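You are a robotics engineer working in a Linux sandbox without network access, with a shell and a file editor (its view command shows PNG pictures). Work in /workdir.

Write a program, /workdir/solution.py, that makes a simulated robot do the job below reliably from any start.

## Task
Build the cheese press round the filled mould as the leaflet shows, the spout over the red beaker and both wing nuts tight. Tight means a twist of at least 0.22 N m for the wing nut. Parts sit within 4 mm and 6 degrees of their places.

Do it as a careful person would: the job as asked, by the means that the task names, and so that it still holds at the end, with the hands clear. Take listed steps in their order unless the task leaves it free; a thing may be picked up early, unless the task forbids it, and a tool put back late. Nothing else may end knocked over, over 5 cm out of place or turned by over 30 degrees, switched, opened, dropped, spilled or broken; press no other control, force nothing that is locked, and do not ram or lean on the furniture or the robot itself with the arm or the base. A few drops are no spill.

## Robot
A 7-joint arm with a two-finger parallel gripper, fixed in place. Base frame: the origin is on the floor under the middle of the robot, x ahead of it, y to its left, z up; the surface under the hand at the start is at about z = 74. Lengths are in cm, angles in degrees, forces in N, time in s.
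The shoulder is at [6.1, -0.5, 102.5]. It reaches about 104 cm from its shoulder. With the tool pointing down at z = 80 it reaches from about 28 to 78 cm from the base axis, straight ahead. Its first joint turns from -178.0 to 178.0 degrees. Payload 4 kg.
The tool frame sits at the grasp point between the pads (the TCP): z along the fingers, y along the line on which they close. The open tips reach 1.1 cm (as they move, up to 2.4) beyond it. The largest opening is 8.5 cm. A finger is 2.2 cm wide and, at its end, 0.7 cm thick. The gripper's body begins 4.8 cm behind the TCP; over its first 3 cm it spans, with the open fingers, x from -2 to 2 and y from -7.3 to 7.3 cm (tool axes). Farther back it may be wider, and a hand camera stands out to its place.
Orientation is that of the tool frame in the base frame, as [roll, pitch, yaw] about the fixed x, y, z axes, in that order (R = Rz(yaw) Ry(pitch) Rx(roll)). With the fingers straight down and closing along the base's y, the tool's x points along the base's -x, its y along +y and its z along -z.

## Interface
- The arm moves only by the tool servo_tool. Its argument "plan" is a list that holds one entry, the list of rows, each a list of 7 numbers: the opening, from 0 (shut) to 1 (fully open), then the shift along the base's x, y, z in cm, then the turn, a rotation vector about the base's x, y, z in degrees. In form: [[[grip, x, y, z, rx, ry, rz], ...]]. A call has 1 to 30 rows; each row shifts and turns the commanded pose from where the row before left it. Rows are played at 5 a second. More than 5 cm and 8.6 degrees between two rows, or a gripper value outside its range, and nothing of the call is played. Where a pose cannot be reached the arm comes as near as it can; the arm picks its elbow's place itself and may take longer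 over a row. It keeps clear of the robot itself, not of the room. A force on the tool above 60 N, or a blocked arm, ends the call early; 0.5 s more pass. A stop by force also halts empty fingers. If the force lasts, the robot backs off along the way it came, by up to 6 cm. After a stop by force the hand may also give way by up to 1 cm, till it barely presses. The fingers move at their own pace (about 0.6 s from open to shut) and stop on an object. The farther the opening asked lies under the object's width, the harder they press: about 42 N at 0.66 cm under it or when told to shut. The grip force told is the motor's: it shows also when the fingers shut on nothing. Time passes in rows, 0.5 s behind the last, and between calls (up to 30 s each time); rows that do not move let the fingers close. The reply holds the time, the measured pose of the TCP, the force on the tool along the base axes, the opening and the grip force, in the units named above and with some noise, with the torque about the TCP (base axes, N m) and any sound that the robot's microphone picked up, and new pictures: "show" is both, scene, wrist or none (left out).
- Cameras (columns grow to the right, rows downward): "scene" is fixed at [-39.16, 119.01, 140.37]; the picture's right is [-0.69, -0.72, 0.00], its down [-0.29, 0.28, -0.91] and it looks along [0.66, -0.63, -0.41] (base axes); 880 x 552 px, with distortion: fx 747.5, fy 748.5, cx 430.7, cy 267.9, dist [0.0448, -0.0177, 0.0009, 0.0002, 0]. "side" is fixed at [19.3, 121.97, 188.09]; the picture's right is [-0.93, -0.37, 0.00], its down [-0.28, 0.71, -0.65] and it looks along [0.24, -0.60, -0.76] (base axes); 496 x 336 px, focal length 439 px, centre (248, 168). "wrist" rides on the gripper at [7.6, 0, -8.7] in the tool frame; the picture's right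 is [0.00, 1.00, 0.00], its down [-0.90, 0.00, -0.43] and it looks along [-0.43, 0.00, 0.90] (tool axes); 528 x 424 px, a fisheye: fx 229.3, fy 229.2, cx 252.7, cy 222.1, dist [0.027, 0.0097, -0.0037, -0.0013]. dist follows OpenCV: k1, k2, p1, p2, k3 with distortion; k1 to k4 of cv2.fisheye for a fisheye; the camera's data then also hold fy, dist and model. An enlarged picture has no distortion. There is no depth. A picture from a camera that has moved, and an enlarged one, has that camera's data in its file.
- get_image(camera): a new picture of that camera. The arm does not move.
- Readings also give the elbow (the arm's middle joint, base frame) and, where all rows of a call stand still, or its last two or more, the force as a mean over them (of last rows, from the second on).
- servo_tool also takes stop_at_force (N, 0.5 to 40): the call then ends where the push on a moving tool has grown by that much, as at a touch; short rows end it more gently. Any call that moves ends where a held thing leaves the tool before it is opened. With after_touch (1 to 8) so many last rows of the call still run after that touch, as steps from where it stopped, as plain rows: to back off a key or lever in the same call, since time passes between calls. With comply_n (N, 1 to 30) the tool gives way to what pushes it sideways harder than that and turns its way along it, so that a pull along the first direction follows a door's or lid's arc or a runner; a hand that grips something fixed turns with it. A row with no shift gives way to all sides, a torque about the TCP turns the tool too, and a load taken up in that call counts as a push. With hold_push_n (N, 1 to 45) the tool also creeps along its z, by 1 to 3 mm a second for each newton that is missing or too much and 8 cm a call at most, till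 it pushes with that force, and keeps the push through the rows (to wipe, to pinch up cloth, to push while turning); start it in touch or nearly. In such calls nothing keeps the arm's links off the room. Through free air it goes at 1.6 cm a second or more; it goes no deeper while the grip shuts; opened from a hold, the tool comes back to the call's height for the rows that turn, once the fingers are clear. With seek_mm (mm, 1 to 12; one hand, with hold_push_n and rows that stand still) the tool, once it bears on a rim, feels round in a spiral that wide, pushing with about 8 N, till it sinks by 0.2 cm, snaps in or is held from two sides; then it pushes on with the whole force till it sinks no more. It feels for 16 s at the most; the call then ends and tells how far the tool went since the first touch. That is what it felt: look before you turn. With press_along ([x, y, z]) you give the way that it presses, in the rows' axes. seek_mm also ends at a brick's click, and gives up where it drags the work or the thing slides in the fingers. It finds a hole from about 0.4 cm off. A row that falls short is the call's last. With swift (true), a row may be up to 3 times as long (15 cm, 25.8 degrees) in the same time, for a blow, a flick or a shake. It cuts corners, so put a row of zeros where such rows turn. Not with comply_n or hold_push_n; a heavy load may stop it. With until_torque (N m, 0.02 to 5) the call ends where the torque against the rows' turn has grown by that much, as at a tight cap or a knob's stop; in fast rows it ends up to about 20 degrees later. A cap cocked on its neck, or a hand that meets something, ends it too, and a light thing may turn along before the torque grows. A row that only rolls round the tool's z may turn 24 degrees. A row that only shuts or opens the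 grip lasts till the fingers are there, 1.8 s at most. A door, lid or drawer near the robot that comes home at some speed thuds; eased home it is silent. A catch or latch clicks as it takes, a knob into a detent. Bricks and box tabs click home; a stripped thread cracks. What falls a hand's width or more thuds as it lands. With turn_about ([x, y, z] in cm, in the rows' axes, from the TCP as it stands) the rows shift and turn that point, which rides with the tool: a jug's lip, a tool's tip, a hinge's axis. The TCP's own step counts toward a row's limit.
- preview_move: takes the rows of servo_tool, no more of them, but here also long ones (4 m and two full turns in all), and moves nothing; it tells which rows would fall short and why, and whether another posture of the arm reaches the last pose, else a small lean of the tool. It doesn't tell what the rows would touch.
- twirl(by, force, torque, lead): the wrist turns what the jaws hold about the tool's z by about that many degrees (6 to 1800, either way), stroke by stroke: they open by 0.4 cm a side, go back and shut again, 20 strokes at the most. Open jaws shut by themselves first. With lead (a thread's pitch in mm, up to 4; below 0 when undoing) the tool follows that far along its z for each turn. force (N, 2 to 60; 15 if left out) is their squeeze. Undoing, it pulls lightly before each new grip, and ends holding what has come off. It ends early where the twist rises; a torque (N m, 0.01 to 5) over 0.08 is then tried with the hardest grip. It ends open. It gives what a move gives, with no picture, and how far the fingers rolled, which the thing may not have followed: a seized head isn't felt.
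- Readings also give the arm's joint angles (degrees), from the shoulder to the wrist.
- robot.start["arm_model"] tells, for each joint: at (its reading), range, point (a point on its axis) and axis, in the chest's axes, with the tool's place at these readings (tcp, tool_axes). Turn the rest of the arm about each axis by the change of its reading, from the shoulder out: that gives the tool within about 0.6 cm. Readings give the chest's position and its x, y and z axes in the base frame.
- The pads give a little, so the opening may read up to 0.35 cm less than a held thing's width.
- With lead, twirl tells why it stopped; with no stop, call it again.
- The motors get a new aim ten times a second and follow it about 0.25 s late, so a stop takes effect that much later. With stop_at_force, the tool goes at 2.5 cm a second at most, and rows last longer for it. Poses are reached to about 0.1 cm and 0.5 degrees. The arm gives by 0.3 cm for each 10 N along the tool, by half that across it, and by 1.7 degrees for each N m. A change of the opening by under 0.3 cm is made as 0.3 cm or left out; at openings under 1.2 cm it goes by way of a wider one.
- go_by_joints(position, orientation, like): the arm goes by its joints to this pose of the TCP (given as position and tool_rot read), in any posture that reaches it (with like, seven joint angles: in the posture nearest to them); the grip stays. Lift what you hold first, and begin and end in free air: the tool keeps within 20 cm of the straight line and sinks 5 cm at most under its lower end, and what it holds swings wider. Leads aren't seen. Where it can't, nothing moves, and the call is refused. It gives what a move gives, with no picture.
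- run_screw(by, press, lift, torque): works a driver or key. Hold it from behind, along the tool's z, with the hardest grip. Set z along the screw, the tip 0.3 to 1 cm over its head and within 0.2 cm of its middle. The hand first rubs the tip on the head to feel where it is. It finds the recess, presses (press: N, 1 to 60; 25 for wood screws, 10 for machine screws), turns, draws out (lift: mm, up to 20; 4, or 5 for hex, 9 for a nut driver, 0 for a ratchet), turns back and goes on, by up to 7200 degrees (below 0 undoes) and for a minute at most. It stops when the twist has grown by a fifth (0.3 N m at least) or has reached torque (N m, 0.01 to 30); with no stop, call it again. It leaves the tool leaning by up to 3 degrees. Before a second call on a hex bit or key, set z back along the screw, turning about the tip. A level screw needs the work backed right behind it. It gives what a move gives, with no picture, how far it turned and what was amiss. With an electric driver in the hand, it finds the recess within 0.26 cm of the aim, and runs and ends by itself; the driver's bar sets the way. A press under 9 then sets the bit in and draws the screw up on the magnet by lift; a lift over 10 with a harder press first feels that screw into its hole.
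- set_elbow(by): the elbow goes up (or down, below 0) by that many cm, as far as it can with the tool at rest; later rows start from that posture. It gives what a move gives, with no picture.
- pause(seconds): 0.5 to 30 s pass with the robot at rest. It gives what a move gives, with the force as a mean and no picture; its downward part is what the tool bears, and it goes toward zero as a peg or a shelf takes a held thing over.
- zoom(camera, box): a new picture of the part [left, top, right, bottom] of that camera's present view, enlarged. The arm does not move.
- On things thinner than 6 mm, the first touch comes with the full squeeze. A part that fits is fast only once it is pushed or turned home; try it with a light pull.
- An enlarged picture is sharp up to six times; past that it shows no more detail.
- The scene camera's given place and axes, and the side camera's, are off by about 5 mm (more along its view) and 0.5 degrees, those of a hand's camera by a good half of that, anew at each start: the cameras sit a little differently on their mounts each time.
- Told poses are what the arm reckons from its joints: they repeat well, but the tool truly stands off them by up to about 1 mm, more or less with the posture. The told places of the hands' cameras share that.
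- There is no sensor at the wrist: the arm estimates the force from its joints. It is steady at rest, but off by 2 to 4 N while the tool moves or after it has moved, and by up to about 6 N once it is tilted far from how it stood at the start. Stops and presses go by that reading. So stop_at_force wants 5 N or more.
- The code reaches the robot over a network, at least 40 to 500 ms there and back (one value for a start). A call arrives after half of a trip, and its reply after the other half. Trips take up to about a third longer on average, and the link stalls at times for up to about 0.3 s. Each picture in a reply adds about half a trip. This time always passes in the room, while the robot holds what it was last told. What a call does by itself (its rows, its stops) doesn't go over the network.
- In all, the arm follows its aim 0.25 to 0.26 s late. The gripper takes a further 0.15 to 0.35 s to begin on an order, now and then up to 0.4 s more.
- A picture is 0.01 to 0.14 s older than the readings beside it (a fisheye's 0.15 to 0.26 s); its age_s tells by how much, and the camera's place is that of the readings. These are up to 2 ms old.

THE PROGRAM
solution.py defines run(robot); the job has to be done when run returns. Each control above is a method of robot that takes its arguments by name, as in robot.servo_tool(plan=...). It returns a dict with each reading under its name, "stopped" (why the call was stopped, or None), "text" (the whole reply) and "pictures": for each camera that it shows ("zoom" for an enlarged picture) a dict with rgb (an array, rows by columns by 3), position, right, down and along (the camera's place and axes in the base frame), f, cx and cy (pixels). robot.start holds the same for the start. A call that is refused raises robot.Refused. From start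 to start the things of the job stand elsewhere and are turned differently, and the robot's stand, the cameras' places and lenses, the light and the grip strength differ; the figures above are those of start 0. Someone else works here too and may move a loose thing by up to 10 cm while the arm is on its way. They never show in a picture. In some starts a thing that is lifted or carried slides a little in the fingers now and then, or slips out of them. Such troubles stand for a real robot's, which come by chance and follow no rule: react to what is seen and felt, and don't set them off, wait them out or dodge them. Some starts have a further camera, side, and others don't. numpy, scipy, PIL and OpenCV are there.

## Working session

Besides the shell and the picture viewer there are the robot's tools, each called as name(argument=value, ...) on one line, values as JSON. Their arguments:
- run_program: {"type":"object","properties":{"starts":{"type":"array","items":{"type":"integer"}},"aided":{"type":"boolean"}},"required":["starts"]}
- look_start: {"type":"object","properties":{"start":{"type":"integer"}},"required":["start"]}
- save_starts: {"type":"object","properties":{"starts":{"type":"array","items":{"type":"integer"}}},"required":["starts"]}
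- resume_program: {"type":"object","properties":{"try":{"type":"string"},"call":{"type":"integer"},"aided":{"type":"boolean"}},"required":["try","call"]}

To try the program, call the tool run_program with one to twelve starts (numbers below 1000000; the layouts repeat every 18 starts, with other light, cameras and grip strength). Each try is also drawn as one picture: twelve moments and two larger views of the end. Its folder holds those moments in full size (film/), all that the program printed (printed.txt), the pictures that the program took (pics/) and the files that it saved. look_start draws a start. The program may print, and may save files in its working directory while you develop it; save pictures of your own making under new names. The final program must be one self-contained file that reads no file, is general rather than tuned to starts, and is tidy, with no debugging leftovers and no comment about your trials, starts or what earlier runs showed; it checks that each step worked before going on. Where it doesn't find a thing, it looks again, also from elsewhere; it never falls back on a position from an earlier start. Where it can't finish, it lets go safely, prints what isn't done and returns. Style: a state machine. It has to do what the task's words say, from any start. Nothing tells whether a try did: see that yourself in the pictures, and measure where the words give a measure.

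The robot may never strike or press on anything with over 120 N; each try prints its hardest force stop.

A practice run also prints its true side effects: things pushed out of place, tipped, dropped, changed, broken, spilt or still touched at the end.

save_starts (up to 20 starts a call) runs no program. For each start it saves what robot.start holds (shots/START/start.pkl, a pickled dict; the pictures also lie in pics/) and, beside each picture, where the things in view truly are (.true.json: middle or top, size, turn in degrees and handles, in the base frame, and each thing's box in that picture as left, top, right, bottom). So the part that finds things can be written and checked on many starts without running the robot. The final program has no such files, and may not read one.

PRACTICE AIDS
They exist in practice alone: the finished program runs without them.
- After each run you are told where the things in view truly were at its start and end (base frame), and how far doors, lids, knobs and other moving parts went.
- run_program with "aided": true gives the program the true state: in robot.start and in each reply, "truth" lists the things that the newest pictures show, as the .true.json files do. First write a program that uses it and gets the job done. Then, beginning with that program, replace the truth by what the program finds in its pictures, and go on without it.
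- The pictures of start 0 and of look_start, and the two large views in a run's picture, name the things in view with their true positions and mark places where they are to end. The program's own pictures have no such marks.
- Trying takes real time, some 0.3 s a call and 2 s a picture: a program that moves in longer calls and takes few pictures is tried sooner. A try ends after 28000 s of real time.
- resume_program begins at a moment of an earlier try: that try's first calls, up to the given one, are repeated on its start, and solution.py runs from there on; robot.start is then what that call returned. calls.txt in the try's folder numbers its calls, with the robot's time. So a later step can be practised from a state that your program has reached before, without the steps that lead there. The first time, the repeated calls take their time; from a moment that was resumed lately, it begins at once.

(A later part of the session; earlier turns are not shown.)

```bash
cd /workdir; ls; wc -l src/*.py dev/*.py; cat build.sh
```

```text
__pycache__
build.sh
dev
pics
runs
shots
solution.py
src
start0
v
   233 src/a_geom.py
   176 src/b_view.py
    67 src/c_hand.py
   182 src/d_arm.py
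   144 src/e_parts.py
    62 src/f_sight.py
   127 src/g_plan.py
   120 src/h_bench.py
   160 src/j_job.py
    58 dev/ba.py
    70 dev/dbg.py
    34 dev/e1.py
    44 dev/e2.py
    44 dev/e2x.py
    16 dev/e3.py
    36 dev/fing.py
    20 dev/fing2.py
    22 dev/fing3.py
    49 dev/lib.py
   105 dev/lib0.py
    21 dev/m1.py
    46 dev/m2.py
    28 dev/m3.py
    36 dev/meas.py
    12 dev/mont.py
     0 dev/none.py
     8 dev/sh.py
    12 dev/show.py
    13 dev/t1.py
    26 dev/t2.py
    18 dev/t3.py
    66 dev/t4.py
  2055 total
#!/bin/bash
cd /workdir
if [ -z "$1" ]; then cat src/*.py > solution.py; else cat src/*.py dev/dbg.py "$@" > solution.py; fi
python3 -m py_compile solution.py
```

```bash
cd /workdir; cat src/a_geom.py src/b_view.py
```

```text
from functools import cached_property, lru_cache

import cv2
import numpy as np
from scipy.sparse.csgraph import dijkstra
from scipy.spatial.transform import Rotation

UP = np.array([0.0, 0.0, 1.0])


# ---------------------------------------------------------------- geometry

def vec(*values):
    return np.array(values, float)


def norm(v):
    return float(np.linalg.norm(v))


def unit(v):
    return v / np.maximum(np.linalg.norm(v, axis=-1, keepdims=True), 1e-9)


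def wrap(angle, period=360.0):
    return (angle + period / 2) % period - period / 2


def heading(v):
    return float(np.degrees(np.arctan2(v[1], v[0])))


def toward(azimuth):
    return vec(np.cos(np.radians(azimuth)), np.sin(np.radians(azimuth)), 0)


def turn(*rotvec):
    return Rotation.from_rotvec(rotvec, degrees=True).as_matrix()


def rotvec_of(R):
    return Rotation.from_matrix(R).as_rotvec(degrees=True)


class Pose:
    """A rigid frame: origin p, axes R."""

    def __init__(self, p, R=None):
        self.p = np.array(p, float)
        self.R = np.eye(3) if R is None else R

    def __matmul__(self, other):
        if isinstance(other, Pose):
            return Pose(self.R @ other.p + self.p, self.R @ other.R)
        return np.asarray(other, float) @ self.R.T + self.p

    def inv(self):
        return Pose(-self.R.T @ self.p, self.R.T)

    def moved(self, shift):
        return Pose(self.p + shift, self.R)

    @property
    def yaw(self):
        return heading(self.R[:, 0])

    @property
    def lean(self):
        return float(np.degrees(np.arccos(np.clip(self.R[2, 2], -1, 1))))


def upright(p, yaw=0.0):
    return Pose(p, turn(0, 0, yaw))


# Edges are arrays of rows [point, tangent].

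def segment(a, b, count=None):
    a, b = np.array(a, float), np.array(b, float)
    count = count or int(np.ceil(4.5 * np.sqrt(norm(b - a))))
    points = a + np.outer((np.arange(count) + 0.5) / count, b - a)
    return np.hstack([points, np.tile(unit(b - a), (count, 1))])


def circle(radius, z, centre=(0, 0)):
    count = int(36 * np.sqrt(radius))
    a = np.linspace(0, 2 * np.pi, count, endpoint=False)
    return np.c_[centre[0] + radius * np.cos(a), centre[1] + radius * np.sin(a), np.full(count, z),
                 -np.sin(a), np.cos(a), np.zeros(count)]


def placed(pose, edges):
    return np.hstack([pose @ edges[:, :3], edges[:, 3:] @ pose.R.T])


# ---------------------------------------------------------------- solids

SKIN = 0.04


class Solid:
    """A plane shape drawn out from z0 to z1 in a frame of its own."""

    def __init__(self, z0, z1, frame):
        self.z0, self.z1 = z0, z1
        self.frame = frame or Pose((0, 0, 0))
        self.into = self.frame.inv()

    def distance(self, points):
        local = self.into @ points
        side = self.side_distance(local[..., :2])
        level = np.maximum(self.z0 - local[..., 2], local[..., 2] - self.z1)
        return np.hypot(np.maximum(side, 0), np.maximum(level, 0)) + np.minimum(np.maximum(side, level), 0)

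    def hides(self, eye, points):
        """Which sight lines from the eye to the points pass through the solid."""
        eye = self.into @ eye
        sight = self.into @ points - eye
        rise = np.where(abs(sight[:, 2]) < 1e-9, 1e-9, sight[:, 2])
        a, b = (self.z0 + SKIN - eye[2]) / rise, (self.z1 - SKIN - eye[2]) / rise
        enter, leave = np.maximum(np.minimum(a, b), 0), np.minimum(np.maximum(a, b), 1)
        return (enter < leave) & self.crossed(eye[:2], sight[:, :2], enter, leave)

    def edges(self, eye):
        return placed(self.frame, np.vstack(self.lines(self.into @ eye)))

    @cached_property
    def points(self):
        return self.edges(vec(40, 30, 50))[:, :3]


class Tube(Solid):
    def __init__(self, outer, z0, z1, inner=0.0, frame=None):
        super().__init__(z0, z1, frame)
        self.outer, self.inner = outer, inner

    def side_distance(self, flat):
        radius = np.hypot(flat[..., 0], flat[..., 1])
        return np.maximum(radius - self.outer, self.inner - radius if self.inner else -np.inf)

    def crossed(self, eye, sight, enter, leave):
        nearest = np.clip(-(sight @ eye) / np.maximum((sight ** 2).sum(1), 1e-9), enter, leave)
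        near, first, last = (np.hypot(*(eye + t[:, None] * sight).T) for t in (nearest, enter, leave))
        return (near < self.outer - SKIN) & (np.maximum(first, last) > (self.inner and self.inner + SKIN))

    def lines(self, eye):
        lines = [circle(radius, z) for radius in (self.outer, self.inner) if radius for z in (self.z0, self.z1)]
        if norm(eye[:2]) > 1.1 * self.outer:
            half = np.degrees(np.arccos(self.outer / norm(eye[:2])))
            for side in (-1, 1):
                foot = self.outer * toward(heading(eye) + side * half)
                lines.append(segment(foot + self.z0 * UP, foot + self.z1 * UP))
        return lines


class Prism(Solid):
    """A convex polygon, its corners given anticlockwise."""

    def __init__(self, corners, z0, z1, frame=None):
        super().__init__(z0, z1, frame)
        self.corners = np.array(corners, float)
        self.normals = unit(np.roll(self.corners, -1, 0) - self.corners)[:, ::-1] * [1, -1]
        self.offsets = (self.normals * self.corners).sum(1)

    def side_distance(self, flat):
        return (flat @ self.normals.T - self.offsets).max(-1)

    def crossed(self, eye, sight, enter, leave):
        outward = sight @ self.normals.T
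        t = (self.offsets - SKIN - self.normals @ eye) / np.where(abs(outward) < 1e-9, 1e-9, outward)
        inward = outward <= -1e-9
        return np.maximum(enter, np.where(inward, t, 0).max(1)) < np.minimum(leave, np.where(inward, 1, t).min(1))

    def lines(self, eye):
        lines = []
        for a, b in zip(self.corners, np.roll(self.corners, -1, 0)):
            lines += [segment((*a, z), (*b, z)) for z in (self.z0, self.z1)]
            if len(self.corners) == 4:
                lines.append(segment((*a, self.z0), (*a, self.z1)))
        return lines


def box(x0, x1, y0, y1, z0, z1):
    return Prism([(x0, y0), (x1, y0), (x1, y1), (x0, y1)], z0, z1)


class Shape:
    """Solids that move together, and further edges on them."""

    def __init__(self, solids, marks=()):
        self.solids, self.marks = solids, list(marks)

    @cached_property
    def points(self):
        return np.vstack([solid.points for solid in self.solids])

    @cached_property
    def bounds(self):
        return self.points.min(0), self.points.max(0)

    def distance(self, points):
        return np.min([solid.distance(points) for solid in self.solids], axis=0)

    def hides(self, eye, points):
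        return np.any([np.zeros(len(points), bool)] + [solid.hides(eye, points) for solid in self.solids], axis=0)

    def edges(self, eye):
        """The edges that the eye sees."""
        edges = np.vstack([solid.edges(eye) for solid in self.solids] + self.marks)
        return edges[~self.hides(eye, edges[:, :3])]


class Thing:
    """A shape at a pose. It can stand in a larger shape like a solid."""

    def __init__(self, kind, pose):
        self.kind, self.pose = kind, pose

    @property
    def points(self):
        return self.pose @ self.kind.points

    def distance(self, points):
        return self.kind.distance(self.pose.inv() @ points)

    def hides(self, eye, points):
        into = self.pose.inv()
        return self.kind.hides(into @ eye, into @ points)

    def edges(self, eye):
        return placed(self.pose, self.kind.edges(self.pose.inv() @ eye))


# ---------------------------------------------------------------- pictures

class View:
    """An undistorted picture with the true place of its camera."""

    def __init__(self, picture, camera, hand):
        self.rgb = picture["rgb"]
        self.f, self.centre = picture["f"], vec(picture["cx"], picture["cy"]) - 0.5
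        self.camera, self.hand = camera, hand
        self.image = cv2.GaussianBlur(np.sqrt(self.rgb.astype(np.float32) * 255), (0, 0), 0.7)
        self.blurred = {}
        self.size = vec(self.rgb.shape[1], self.rgb.shape[0])

    def project(self, points):
        local = (points - self.camera.p) @ self.camera.R
        return self.f * local[..., :2] / np.maximum(local[..., 2:], 0.1) + self.centre

    def rays(self, pixels):
        flat = (pixels - self.centre) / self.f
        return unit(np.concatenate([flat, np.ones(flat.shape[:-1] + (1,))], -1) @ self.camera.R.T)

    def on_level(self, pixels, z):
        rays = self.rays(np.asarray(pixels, float))
        return self.camera.p + rays * ((z - self.camera.p[2]) / rays[..., 2:])

    def pixels_per_cm(self, point):
        return self.f / max(0.1, (point - self.camera.p) @ self.camera.R[:, 2])

    def shows(self, points, obstacles=()):
        """Which points are in the picture, hidden neither by the hand nor by the obstacles."""
        pixels = self.project(points)
        seen = np.all((pixels > 3) & (pixels < self.size - 4), 1)
        seen &= (points - self.camera.p) @ self.camera.R[:, 2] > 1
        for thing in self.hand + list(obstacles):
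            seen[seen] = ~thing.hides(self.camera.p, points[seen])
        return seen

    @cached_property
    def colours(self):
        """Masks of the colour classes, judged against the table's green in the same picture."""
        logs = np.log(cv2.GaussianBlur(self.rgb, (0, 0), 0.7).astype(np.float32) + 8)
        tints = np.dstack([logs[..., 0] - logs[..., 1], logs[..., 2] - logs[..., 1], logs[..., 1]])
        green = (tints[..., 0] < -0.08) & (tints[..., 1] < -0.02) & (tints[..., 2] > 3.8)
        tints -= np.median(tints[green], 0) if green.mean() > 0.01 else vec(-0.23, -0.12, 5.1)
        red, blue, light = tints.transpose(2, 0, 1)
        wood = (red > 0.3) & (red < 0.78) & (blue < 0.04)
        return {"table": (red < 0.08) & (abs(blue + 0.02) < 0.08),
                "red": red > 0.66,
                "blue": (blue > 0.2) & (red < 0.08),
                "light wood": wood & (light - blue > 0.12),
                "dark wood": wood & (light - blue < 0.2),
                "brass": (red > 0.15) & (red < 0.55) & (blue < -0.04) & (light > -0.6),
                "pale": (red > 0.09) & (red < 0.34) & (blue > -0.2) & (light > -0.55),
                "black": (light < -0.35) & (blue > 0.05) & (red < 0.25)}

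    def covered(self, things):
        """A mask of the pixels that these things cover."""
        mask = np.zeros(self.rgb.shape[:2], np.uint8)
        for thing in things:
            for solid in thing.kind.solids:
                points = thing.pose @ solid.points
                points = points[(points - self.camera.p) @ self.camera.R[:, 2] > 1]
                if len(points):
                    cv2.fillConvexPoly(mask, cv2.convexHull(np.round(self.project(points)).astype(np.int32)), 1)
        return cv2.dilate(mask, np.ones((3, 3))) > 0

    def normals(self, edges):
        along = unit(self.project(edges[:, :3] + 0.01 * edges[:, 3:]) - self.project(edges[:, :3]))
        return along[:, ::-1] * [-1, 1]

    def edge_offsets(self, edges, radius):
        """For each edge point the nearby image edge across it: its pixel, normal and strength."""
        pixels, normals = self.project(edges[:, :3]), self.normals(edges)
        steps = np.arange(-radius - 1, radius + 1.01, 0.5)
        line = pixels[:, None] + steps[:, None] * normals[:, None]
        along = (normals[:, ::-1] * [1, -1])[:, None]
        profile = sum(sample(self.image, line + k * along) for k in (-1.5, 0, 1.5)) / 3
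        strength = np.linalg.norm(profile[:, 2:] - profile[:, :-2], axis=2)
        steps, middle = steps[2:-2], strength[:, 1:-1]
        peak = (middle >= strength[:, :-2]) & (middle > strength[:, 2:])
        merit = peak * np.sqrt(middle) * np.exp(-(steps / radius) ** 2)
        rows, best = np.arange(len(edges)), merit.argmax(1)
        left, top, right = (strength[rows, best + k] for k in range(3))
        offset = steps[best] + 0.25 * (left - right) / np.minimum(left - 2 * top + right, -1e-6)
        found = peak[rows, best]
        return pixels + (offset * found)[:, None] * normals, normals, top * found

    def edge_scores(self, edges, shifts, blur):
        """How well the edges lie on image edges at each of the given shifts in space."""
        if blur not in self.blurred:
            self.blurred[blur] = cv2.GaussianBlur(self.image, (0, 0), blur)
        image = self.blurred[blur]
        across, scores = self.normals(edges) * blur, []
        for some in np.array_split(shifts, 1 + len(shifts) // 5000):
            pixels = self.project(edges[None, :, :3] + some[:, None])
            contrast = np.linalg.norm(sample(image, pixels + across) - sample(image, pixels - across), axis=2)
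            scores.append((contrast / (contrast + 25)).mean(1))
        return np.concatenate(scores)


def sample(image, pixels):
    """Interpolated image values at an array of pixels of two dimensions."""
    return cv2.remap(image, np.ascontiguousarray(pixels, np.float32), None, cv2.INTER_LINEAR,
                     borderMode=cv2.BORDER_REPLICATE)


def visible_edges(view, shape, pose, obstacles=()):
    edges = shape.edges(pose.inv() @ view.camera.p)
    return edges[view.shows(pose @ edges[:, :3], obstacles)]


def best_shift(views, shape, pose, shifts, blur, obstacles=()):
    """The pose, moved by that one of the shifts which puts its edges best on those in the views."""
    scores = -1e-3 * np.linalg.norm(shifts, axis=1)
    for view in views:
        edges = placed(pose, visible_edges(view, shape, pose, obstacles))
        if len(edges):
            pixels = max(1.0, blur * view.pixels_per_cm(edges[:, :3].mean(0)))
            scores += view.edge_scores(edges[::1 + len(edges) // 250], shifts, pixels)
    return pose.moved(shifts[scores.argmax()])


def best_turn(view, shape, pose, yaws, obstacles=()):
    """The pose, turned about the vertical by that one of the yaws which suits the view best."""
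    def score(trial):
        edges = placed(trial, visible_edges(view, shape, trial, obstacles))
        return view.edge_scores(edges, np.zeros((1, 3)), 1.5)[0] if len(edges) else 0

    return max((Pose(pose.p, turn(0, 0, yaw) @ pose.R) for yaw in yaws), key=score)


def fit_pose(views, shape, pose, spread, obstacles=(), basis=None, reaches=(0.25, 0.15, 0.08, 0.06)):
    """Adjusts a pose till the shape's edges lie on those in the views.

    spread holds the expected errors along and about the axes of the basis. Gives the pose and
    its support: the share of the visible edge points that found an edge."""
    basis = basis or Pose(pose.p)
    relative, x, support = basis.inv() @ pose, np.zeros(6), 0.0

    def posed(y):
        return basis @ Pose(y[:3], turn(*y[3:])) @ relative

    def misses(y):
        trial = posed(y)
        return np.concatenate([((view.project(trial @ points) - pixels) * normals).sum(1)
                               for view, points, pixels, normals in matches])

    for reach in reaches:
        matches, weights, radii = [], [], []
        for view in views:
            edges = visible_edges(view, shape, posed(x), obstacles)
            if len(edges):
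                seen = placed(posed(x), edges)
                radius = np.clip(round(reach * view.pixels_per_cm(seen[:, :3].mean(0))), 2, 14)
                pixels, normals, strength = view.edge_offsets(seen, radius)
                matches.append((view, edges[:, :3], pixels, normals))
                weights += list(np.clip((strength - 2) / 6, 0, 1))
                radii += [radius] * len(edges)
        if len(weights) < 15:
            return pose, 0.0
        weights, scale = np.array(weights), np.array(radii) / 4
        for _ in range(4):
            miss = misses(x)
            slope = np.transpose([(misses(x + step) - miss) * 1e3 for step in np.diag(spread) * 1e-3])
            weighted = slope.T * (weights / (1 + (miss / scale) ** 2))
            x = x - spread * np.linalg.solve(weighted @ slope + np.eye(6), weighted @ miss + x / spread)
        support = float(np.mean((abs(misses(x)) < 2.6 * scale) & (weights > 0.3)))
    return posed(x), support


def lattice(*ranges, step):
    """The points of a grid that spans plus and minus the ranges."""
    axes = [np.arange(-(size // step), size // step + 1) * step for size in ranges]
    return np.stack(np.meshgrid(*axes), -1).reshape(-1, len(ranges))
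```

```bash
cd /workdir; cat src/c_hand.py src/d_arm.py src/e_parts.py
```

```text
# ---------------------------------------------------------------- the hand

FULL_OPENING = 8.54
PAD_HALF_WIDTH = 1.1


def tip_reach(opening):
    """How far the finger tips stand beyond the TCP at this opening."""
    return np.sqrt(5.75 ** 2 - (opening / 2 - 0.57) ** 2) - 3.3


def hand_axes(azimuth, tilt=0.0):
    """Fingers down with the camera toward the azimuth; a tilt points the fingers that way too."""
    return turn(0, 0, azimuth) @ turn(0, -tilt, 0) @ np.diag([1.0, -1.0, -1.0])


def hand_azimuth(R):
    return heading(R[:, 1]) + 90


def pad_edges():
    """The edges of the fully open pads that the hand's camera sees."""
    parts = []
    for side in (-1, 1):
        face, rubber, back = side * (FULL_OPENING / 2 + vec(0, 0.155, 0.662))
        parts += [segment((1.1, rubber, -2.4), (1.1, rubber, 0.6), 20),
                  segment((1.1, back, -2.4), (1.1, back, -0.3), 14),
                  segment((1.1, rubber, -2.657), (1.1, back, -2.657), 10),
                  segment((-1.1, face, -2.0), (-1.1, face, 0.6), 20),
                  segment((-0.6, face, 1.1), (0.6, face, 1.1), 14),
                  segment((1.0, rubber, 0.879), (1.0, back, 0.879), 10)]
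    return np.vstack(parts)


@lru_cache(maxsize=None)
def hand_shape(opening):
    """The hand in the tool frame, as far as it stands in its camera's way."""
    tip, half = tip_reach(opening), opening / 2
    solids = [box(-4, 2.15, -4.2, 4.2, -14, -4.65)]
    for side in (-1, 1):
        for x, inner, outer, rear, front in ((1.21, half - 0.1, half + 0.79, tip - 3.9, tip + 0.1),
                                             (0.89, half, half + 1.49, tip - 3.9, tip - 0.36),
                                             (2.15, half - 0.14, half + 4.0, -9.0, tip - 3.45),
                                             (2.15, half / 2, half + 0.1, -9.0, tip - 5.0)):
            solids.append(box(-x, x, *sorted((side * inner, side * outer)), rear, front))
    return Shape(solids)


@lru_cache(maxsize=None)
def hand_spheres(opening):
    """The hand and wrist as rows [centre, radius] in the tool frame; all but the pads have some margin."""
    tip, half = tip_reach(opening), opening / 2
    swing = tip - 1.1
    rows = [(0, 0, -z, 3.9) for z in (11, 14, 17)] + [(0, 0, -z, 4.8) for z in (21, 26, 31)]
    rows += [(0, y, z, 2.1) for y in (-1.7, 0, 1.7) for z in (-6.8, -8.5)]
    rows += [(-4.6, y, z, 1.4) for y in (-0.9, 0.9) for z in (-8.5, -9.7, -10.9)]
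    rows += [(8.1, 0, -9.6, 2.3), (5.4, 0, -11.2, 1.2)] + [(6.2, y, -14.6, 2.0) for y in (-2.8, 0, 2.8)]
    pads = []
    for side in (-1, 1):
        pads += [(x, side * (half + 0.35), tip - z, 0.35) for x in (-0.75, 0, 0.75) for z in (0.35, 1.1, 2, 3.2)]
        pads += [(0, side * (half + 0.65), tip - z, 0.75) for z in (1.3, 2.3, 3.3)]
        for x in (-0.9, 0.9):
            rows += [(x * 1.3, side * (half + 0.8), tip - 4.4, 0.9), (x, side * (half + 2.4), tip - 5.0, 0.85),
                     (x, side * (half / 2 + 4.3), 1.4 * swing - 6.9, 0.85), (x, side * 6.1, 2 * swing - 8.7, 0.85)]
    return np.vstack([pads, np.add(rows, (0, 0, 0, 0.3))])


# ---------------------------------------------------------------- the arm

class Setback(Exception):
    """A step did not go as it should; the state machine decides what follows."""


class Arm:
    """Moves, grips and takes pictures, and knows which poses it can reach."""

    def __init__(self, robot):
        self.robot = robot
        start = robot.start
        points = np.array(start["arm_model"]["point"])
        self.shoulder = vec(*start["chest position"]) + vec(*points[0, :2], points[1, 2])
        self.upper, self.fore = norm(points[3] - points[1]), norm(points[5] - points[3])
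        self.hand = norm(start["arm_model"]["tcp"] - points[5])
        self.lens = start["pictures"]["wrist"]
        self.opening = FULL_OPENING
        self.read(start)
        self.aim = self.tool
        self.told_mount = self.tool.inv() @ camera_of(self.lens)
        self.mount = self.told_mount

    def read(self, reply):
        self.reply = reply
        self.tool = Pose(reply["position"], Rotation.from_euler("xyz", reply["tool_rot"], degrees=True).as_matrix())
        self.width, self.joints = reply["width"], vec(*reply["joint angles"])
        self.force, self.torque = vec(*reply["contact_force"]), vec(*reply["torque"])
        return reply

    # reach

    def bearing(self, point):
        return heading(point - self.shoulder)

    def posture(self, points, axes):
        """Wrist, elbow and joint angles for arrays of tool poses, with the elbow on top."""
        wrist = points - self.hand * axes[:, :, 2]
        span = np.linalg.norm(wrist - self.shoulder, axis=1)
        line = unit(wrist - self.shoulder)
        left = unit(np.cross(UP, line))
        cosine = np.clip((self.upper ** 2 + span ** 2 - self.fore ** 2) / (2 * self.upper * span), -1, 1)[:, None]
        upper = cosine * line + np.sqrt(1 - cosine ** 2) * np.cross(line, left)
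        elbow = self.shoulder + self.upper * upper
        fore = unit(wrist - elbow)
        hinge = unit(np.cross(fore, axes[:, :, 2]) + 1e-6 * left)
        hinge *= np.where((hinge * left).sum(1) < -0.2, -1, 1)[:, None]

        def angle(a, b, axis):
            return np.degrees(np.arctan2((np.cross(a, b) * axis).sum(-1), (a * b).sum(-1)))

        joints = np.c_[np.degrees(np.arctan2(line[:, 1], line[:, 0])), angle(UP, upper, left), 0 * span,
                       angle(upper, fore, left), -angle(left, hinge, fore), angle(fore, axes[:, :, 2], hinge),
                       -angle(hinge, -axes[:, :, 1], axes[:, :, 2])]
        return wrist, elbow, joints

    def slack(self, points, axes):
        """How far each tool pose is inside the arm's limits, in about cm; below 0 it is out of reach."""
        wrist, _, joints = self.posture(points, axes)
        span = np.linalg.norm(wrist - self.shoulder, axis=1)
        return np.min([self.upper + self.fore - 0.7 - span, span - 26.5, (113 - abs(joints[:, 5])) / 4,
                       (160 - abs(joints[:, 6])) / 4], axis=0)

    def slack_at(self, pose):
        return float(self.slack(pose.p[None], pose.R[None])[0])

    def between(self, a, b, step, degrees, roll=None):
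        """Poses from a to b, as arrays. Long ways arch round the shoulder, and the hand turns the
        way round that the last joint allows; roll is that joint's angle at a, where it is known."""
        start, end = self.bearing(a.p), self.bearing(b.p)
        first, last = start + wrap(hand_azimuth(a.R) - start), end + wrap(hand_azimuth(b.R) - end)
        if roll is not None:
            first += 360 * round((start + roll - first) / 360)
        level = turn(0, 0, -first) @ a.R
        lean = rotvec_of(turn(0, 0, -last) @ b.R @ level.T)
        radii = [norm((pose.p - self.shoulder)[:2]) for pose in (a, b)]
        arches = norm((b.p - a.p)[:2]) > 12
        length = norm(b.p - a.p)
        if arches:
            length = norm(vec(np.radians(end - start) * max(radii), radii[1] - radii[0], b.p[2] - a.p[2]))
        count = int(max(1, np.ceil(length / step), np.ceil(np.hypot(last - first, norm(lean)) / degrees)))
        t = np.linspace(0, 1, count + 1)[:, None]
        axes = (Rotation.from_rotvec((first + t * (last - first)) * UP, degrees=True)
                * Rotation.from_rotvec(t * lean, degrees=True)).as_matrix() @ level
        points = a.p + t * (b.p - a.p)
        if arches:
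            angle = np.radians(start + t * (end - start))
            points[:, :2] = self.shoulder[:2] + (radii[0] + t * np.diff(radii)) * np.c_[np.cos(angle), np.sin(angle)]
        return points, axes

    # motion

    def play(self, points, axes, rest=0, **options):
        """Leads the tool through the poses. Gives whether a stop ended it early."""
        grip = self.opening / FULL_OPENING
        turns = Rotation.from_matrix(axes[1:] @ axes[:-1].transpose(0, 2, 1)).as_rotvec(degrees=True)
        rows = np.c_[np.full(len(turns), grip), np.diff(points, axis=0), turns].tolist() + [[grip] + [0.0] * 6] * rest
        for first in range(0, len(rows), 30):
            reply = self.read(self.robot.servo_tool(plan=[rows[first:first + 30]], **options))
            if reply["stopped"] or "out of reach" in reply["text"]:
                self.aim = self.tool
                if "row's line" in (reply["stopped"] or ""):
                    line = unit(points[-1] - points[0])
                    self.aim = Pose(points[0] + line * (line @ (self.tool.p - points[0])), axes[-1])
                return True
        self.aim = Pose(points[-1], axes[-1])
        return False

    def move(self, *goals, step=3.5, degrees=8.2, **options):
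        """Moves from goal to goal, halting briefly at each. Gives whether a stop ended it early."""
        legs = [self.between(a, b, step, degrees, None if index else self.joints[6])
                for index, (a, b) in enumerate(zip((self.aim,) + goals, goals))]
        return self.play(np.vstack([leg[0] for leg in legs]), np.vstack([leg[1] for leg in legs]), **options)

    def go(self, *goals, **options):
        """Moves through free air, where the arm's reading tells how well it follows its aim."""
        if self.move(*goals, rest=1, **options):
            raise Setback("the arm was stopped on its way: " + (self.reply["stopped"] or "out of reach"))
        twist = rotvec_of(self.tool.R @ self.aim.R.T)
        self.aim = Pose((self.aim.p + 2 * self.tool.p) / 3, turn(*(twist / 2)) @ self.aim.R)

    def feel(self, goal, force, step, enough=0.0):
        """Moves toward the goal till something holds the tool up. Gives how far short it stays."""
        short = np.inf
        while self.move(goal, step=step, stop_at_force=force):
            before, short = short, norm(self.aim.p - goal.p)
            if short < enough or short > before - 0.12:
                return short
        return 0.0

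    def raise_elbow(self):
        top = self.posture(self.tool.p[None], self.tool.R[None])[1][0]
        if norm(self.reply["elbow"] - top) > 14:
            self.read(self.robot.set_elbow(by=30))
            self.aim = self.tool

    def grip(self, opening):
        self.opening = float(np.clip(opening, 0, FULL_OPENING))
        self.read(self.robot.servo_tool(plan=[[[self.opening / FULL_OPENING] + [0.0] * 6]]))

    # pictures

    def zoom(self, box):
        height, width = self.lens["rgb"].shape[:2]
        box = np.clip(np.round(box), 0, [width, height, width, height]).astype(int).tolist()
        picture = self.robot.zoom(camera="wrist", box=box)["pictures"]["zoom"]
        tool = camera_of(picture) @ self.told_mount.inv()
        return View(picture, tool @ self.mount, [Thing(hand_shape(round(self.width, 1)), tool)])

    def look_at(self, points, margin):
        """An enlarged picture that holds these points with a margin in cm."""
        local = (self.tool @ self.mount).inv() @ np.atleast_2d(points)
        ring = margin * np.array([toward(a) for a in range(0, 360, 45)])
        local = (local[:, None] + ring).reshape(-1, 3)
        local[:, 2] = np.maximum(local[:, 2], 0.55 * np.hypot(local[:, 0], local[:, 1]))
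        lens = self.lens
        matrix = np.array([[lens["f"], 0, lens["cx"]], [0, lens["fy"], lens["cy"]], [0, 0, 1]])
        pixels = cv2.fisheye.distortPoints((local[:, :2] / local[:, 2:])[None], matrix, vec(*lens["dist"]))[0]
        low, high = pixels.min(0), pixels.max(0)
        grow = np.maximum(0, 30 - (high - low) / 2)
        return self.zoom([*(low - grow), *(high + grow)])

    def calibrate(self):
        """Finds where the hand's camera truly sits from the edges of the open pads."""
        edges = pad_edges()
        pads = Shape([], [edges])
        views = [self.look_at(self.tool @ edges[edges[:, 1] * side > 0, :3], 1.1) for side in (-1, 1)]
        for view in views:
            view.camera, view.hand = self.mount, []
        shifts = (lattice(0.8, 0.8, 1.0, step=0.06) * [1, 1, 2]) @ self.mount.R.T
        pose = best_shift(views, pads, Pose((0, 0, 0)), shifts, 0.05)
        pose, support = fit_pose(views, pads, pose, vec(1, 1, 1, 0.4, 0.4, 0.4), reaches=(0.13, 0.08, 0.05, 0.035))
        if support > 0.75:
            self.mount = pose.inv() @ self.mount
        return support > 0.75


def camera_of(picture):
    u, _, v = np.linalg.svd(np.transpose([picture["right"], picture["down"], picture["along"]]))
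    return Pose(picture["position"], u @ v)


# ---------------------------------------------------------------- the parts

ROD_X, ROD_RADIUS, ROD_TOP = 10.0, 0.39, 23.1
BOARD_TOP = 4.72
NUT_SPAN = 4.5
STANDING = Pose((0, 0, 0))


class Kind(Shape):
    """A part's shape, standing on z = 0, with its colour and the period of its turns about z."""

    def __init__(self, name, colour, period, solids, marks=()):
        super().__init__(solids, marks)
        self.name, self.colour, self.period = name, colour, period
        self.radius, self.height = np.hypot(*self.points[:, :2].T).max(), self.points[:, 2].max()
        self.area = cv2.contourArea(cv2.convexHull(self.points[:, :2].astype(np.float32)))
        self.rests, self.holds = [STANDING], []

    @cached_property
    def spheres(self):
        """Rows [centre, radius] that roughly fill the part."""
        step = 1.5 if self.radius > 3 else 0.8
        low, high = self.bounds
        points = lattice(*(high - low + step) / 2, step=step) + (low + high) / 2
        radii = np.minimum(step / 2, 0.35 - self.distance(points))
        edge = self.points[::1 + len(self.points) // 80]
        return np.vstack([np.c_[points, radii][radii > -0.2], np.c_[edge, np.zeros(len(edge))]])

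    def twins(self, pose):
        """The poses in which the part looks just as in this one."""
        return [pose @ upright((0, 0, 0), yaw) for yaw in range(0, 360, self.period or 15)]


class Hold:
    """Where the tool stands in a part's frame to grip it, and how much that way is disliked."""

    def __init__(self, tool, width, gap, cost):
        self.tool, self.width, self.opening, self.cost = tool, width, width + gap, cost


def holds(spot, azimuths, low, high, width, gap, best_tilt, cost=0.0):
    """Holds on an upright face at the spot, with the pads between the heights low and high."""
    pad = lattice(PAD_HALF_WIDTH + 0.01, 0, 1.21, step=0.1) + (tip_reach(width) - 1.2) * UP
    found = []
    for azimuth in azimuths:
        for tilt in (-30, -22, -14, -6, 2, 10, 18, 26, 34, 42, 50, 56, 60, 64, 68):
            axes = hand_axes(azimuth, tilt)
            points = pad @ axes.T
            height = low - points[:, 2].min()
            middle = points[points[:, 2] + height < high].mean(0)
            tool = Pose((spot[0] - middle[0], spot[1] - middle[1], height), axes)
            found.append(Hold(tool, width, gap, cost + ((tilt - best_tilt) / 22) ** 2))
    return found


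def lying_nut_holds():
    """Holds across the wing tips that keep the fingers off the table, whether the nut lies or stands."""
    found = []
    for lean in range(20, 71, 10):
        for side in (-1, 1):
            along = turn(-lean, 0, 0) @ vec(0, -1, 0) * [1, 1, -1]
            axes = np.transpose([np.cross((side, 0, 0), along), (side, 0, 0), along])
            corners = np.array([(x, 0, tip_reach(NUT_SPAN)) for x in (-PAD_HALF_WIDTH, PAD_HALF_WIDTH)]) @ axes.T
            tool = Pose(vec(0, -0.68, 0.25) - corners.min(0), axes)
            found.append(Hold(tool, NUT_SPAN, 1.8, ((lean - 45) / 30) ** 2))
    return found


def at(x, y):
    return Pose((x, y, 0))


def bar(name, colour, thickness):
    return Kind(name, colour, 180, [box(-12.5, 12.5, -2, 2, 0, thickness)],
                [circle(0.6, thickness, (x, 0)) for x in (-ROD_X, 0, ROD_X)])


def wing(yaw):
    corners = [(0.8, 0.17), (2.07, 0.75), (2.25, 2.0), (2.17, 2.23), (1.95, 2.35), (1.45, 2.35), (0.8, 1.27)]
    return Prism(corners, -0.2, 0.2, Pose((0, 0, 0), turn(0, 0, yaw) @ turn(90, 0, 0)))


BASE = Kind("base", "light wood", 360,
            [box(-13.5, 13.5, -8.5, 8.5, 0, BOARD_TOP), box(-4.2, 4.2, -16, -8.3, 0, 1.3)]
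            + [Tube(ROD_RADIUS, 4, ROD_TOP, frame=at(x, 0)) for x in (-ROD_X, ROD_X)],
            [circle(7.35, BOARD_TOP), circle(2.95, 1.3, (0, -12.1))])
BEAKER = Kind("beaker", "red", 0, [Tube(2.8, 0, 3.6, 2.5), Tube(2.6, 0, 0.3)])
PAN = Kind("pan", "pale", 360, [Tube(7.2, 0, 2.2, 6.9), Tube(7.0, 0, 0.25),
                                Tube(0.35, 7.0, 10.6, frame=Pose((0, 0, 1.3), turn(90, 0, 0)))])
PLATE = Kind("draining plate", "blue", 180,
             [Tube(6.75, 0, 0.75), Tube(5.3, 0.6, 1.2, 5.1),
              box(5.85, 6.35, -1.2, 1.2, 0.6, 4.2), box(-6.35, -5.85, -1.2, 1.2, 0.6, 4.2)])
MOULD = Kind("mould", "pale", 0, [Tube(5.0, 0, 6.6, 4.7), Tube(4.8, 0.1, 4.25)])
FOLLOWER = Kind("follower", "pale", 0, [Tube(4.6, 0, 1.2), Tube(1.1, 1.0, 3.6)])
PUSHER = Kind("pusher", "light wood", 0, [Tube(2.2, 0, 3.4)])
PRESSURE_BAR, TOP_BAR = bar("pressure bar", "light wood", 1.8), bar("top bar", "dark wood", 1.6)
CUP = Kind("spring cup", "black", 0, [Tube(1.5, 0, 1.2, 1.25), Tube(1.35, 0, 0.3, 0.45)])
SPRING = Kind("spring", "pale", 0, [Tube(1.1, 0.05, 3.52, 0.85)])
WASHER = Kind("washer", "brass", 0, [Tube(1.2, 0, 0.8, 0.5)])
NUT = Kind("wing nut", "pale", 180, [Tube(0.88, 0, 1.4, 0.42), wing(0), wing(180)])
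GAUGE = Kind("gauge rod", "red", 0, [Tube(0.8, 8.2, 9.8), Tube(0.35, 0, 8.4)])
HOLDER = Kind("gauge holder", "dark wood", 90, [box(-2.5, 2.5, -2.5, 2.5, 0, 3.45)])

NUT.rests = [STANDING, Pose((0, 1.1, 0.88), turn(90, 0, 0))]

BEAKER.holds = holds((0, 0), [0], 1.1, 3.6, 5.6, 2.2, 20) + holds((-0.3, 0), [0], 1.7, 3.6, 5.6, 1.6, 20, cost=1)
PAN.holds = [hold for angle in range(-60, 241, 15)
             for hold in holds(7.05 * toward(angle), [angle - 90, angle + 90], 0.7, 2.2, 0.3, 2.1, 5)]
PLATE.holds = (holds((6.1, 0), [-90, 90], 1.7, 4.2, 0.5, 1.9, 10)
               + holds((6.1, 0), [0, 180], 1.6, 4.2, 2.4, 2.0, 10, cost=0.5))
MOULD.holds = holds((4.85, 0), [-90, 90], 4.55, 6.6, 0.3, 2.1, 5)
FOLLOWER.holds = holds((0, 0), [0], 1.5, 3.6, 2.2, 2.0, 20)
PUSHER.holds = holds((0, 0), [0], 0.9, 3.4, 4.4, 2.0, 20)
for _bar in (PRESSURE_BAR, TOP_BAR):
    _bar.holds = [hold for x in (-6, -4, -2, 0, 2, 4, 6) for low, gap, cost in ((0.25, 1.8, 0), (0.7, 1.1, 1))
                  for hold in holds((x, 0), [0], low, _bar.height, 4.0, gap, 15, cost + (x / 3) ** 2)]
CUP.holds = holds((0, 0), [0], 0.18, 1.2, 3.0, 1.8, 34)
SPRING.holds = holds((0, 0), [0], 1.3, 3.5, 2.2, 1.8, 34)
WASHER.holds = holds((0, 0), [0], 0.12, 0.8, 2.4, 1.8, 30)
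NUT.holds = holds((0, 0), [90], 0.5, 2.35, NUT_SPAN, 1.8, 26)
GAUGE.holds = holds((0, 0), [0], 8.0, 9.8, 1.6, 1.8, 18)
LYING_NUT_HOLDS = lying_nut_holds()


class Step:
    """A part of the leaflet: its place on the base, the part it nests in and how deep it goes in."""

    def __init__(self, kind, x, y, z, depth, nest=None):
        self.kind, self.place, self.depth, self.nest = kind, vec(x, y, z), depth, nest
        self.on_rods = depth is None
        if self.on_rods:
            self.depth = ROD_TOP - z


def pair(kind, z):
    return [Step(kind, x, 0, z, None) for x in (-ROD_X, ROD_X)]


STEPS = [Step(BEAKER, 0, -12.1, 0.8, 0.5), Step(PAN, 0, 0, 4.22, 0.5), Step(PLATE, 0, 0, 4.47, 1.95, PAN),
         Step(MOULD, 0, 0, 5.22, 0.45, PLATE), Step(FOLLOWER, 0, 0, 9.47, 2.35, MOULD),
         Step(PUSHER, 0, 0, 13.07, 0, FOLLOWER), Step(PRESSURE_BAR, 0, 0, 16.47, None),
         *pair(CUP, 18.27), *pair(SPRING, 18.57), Step(TOP_BAR, 0, 0, 22.17, None)]
```

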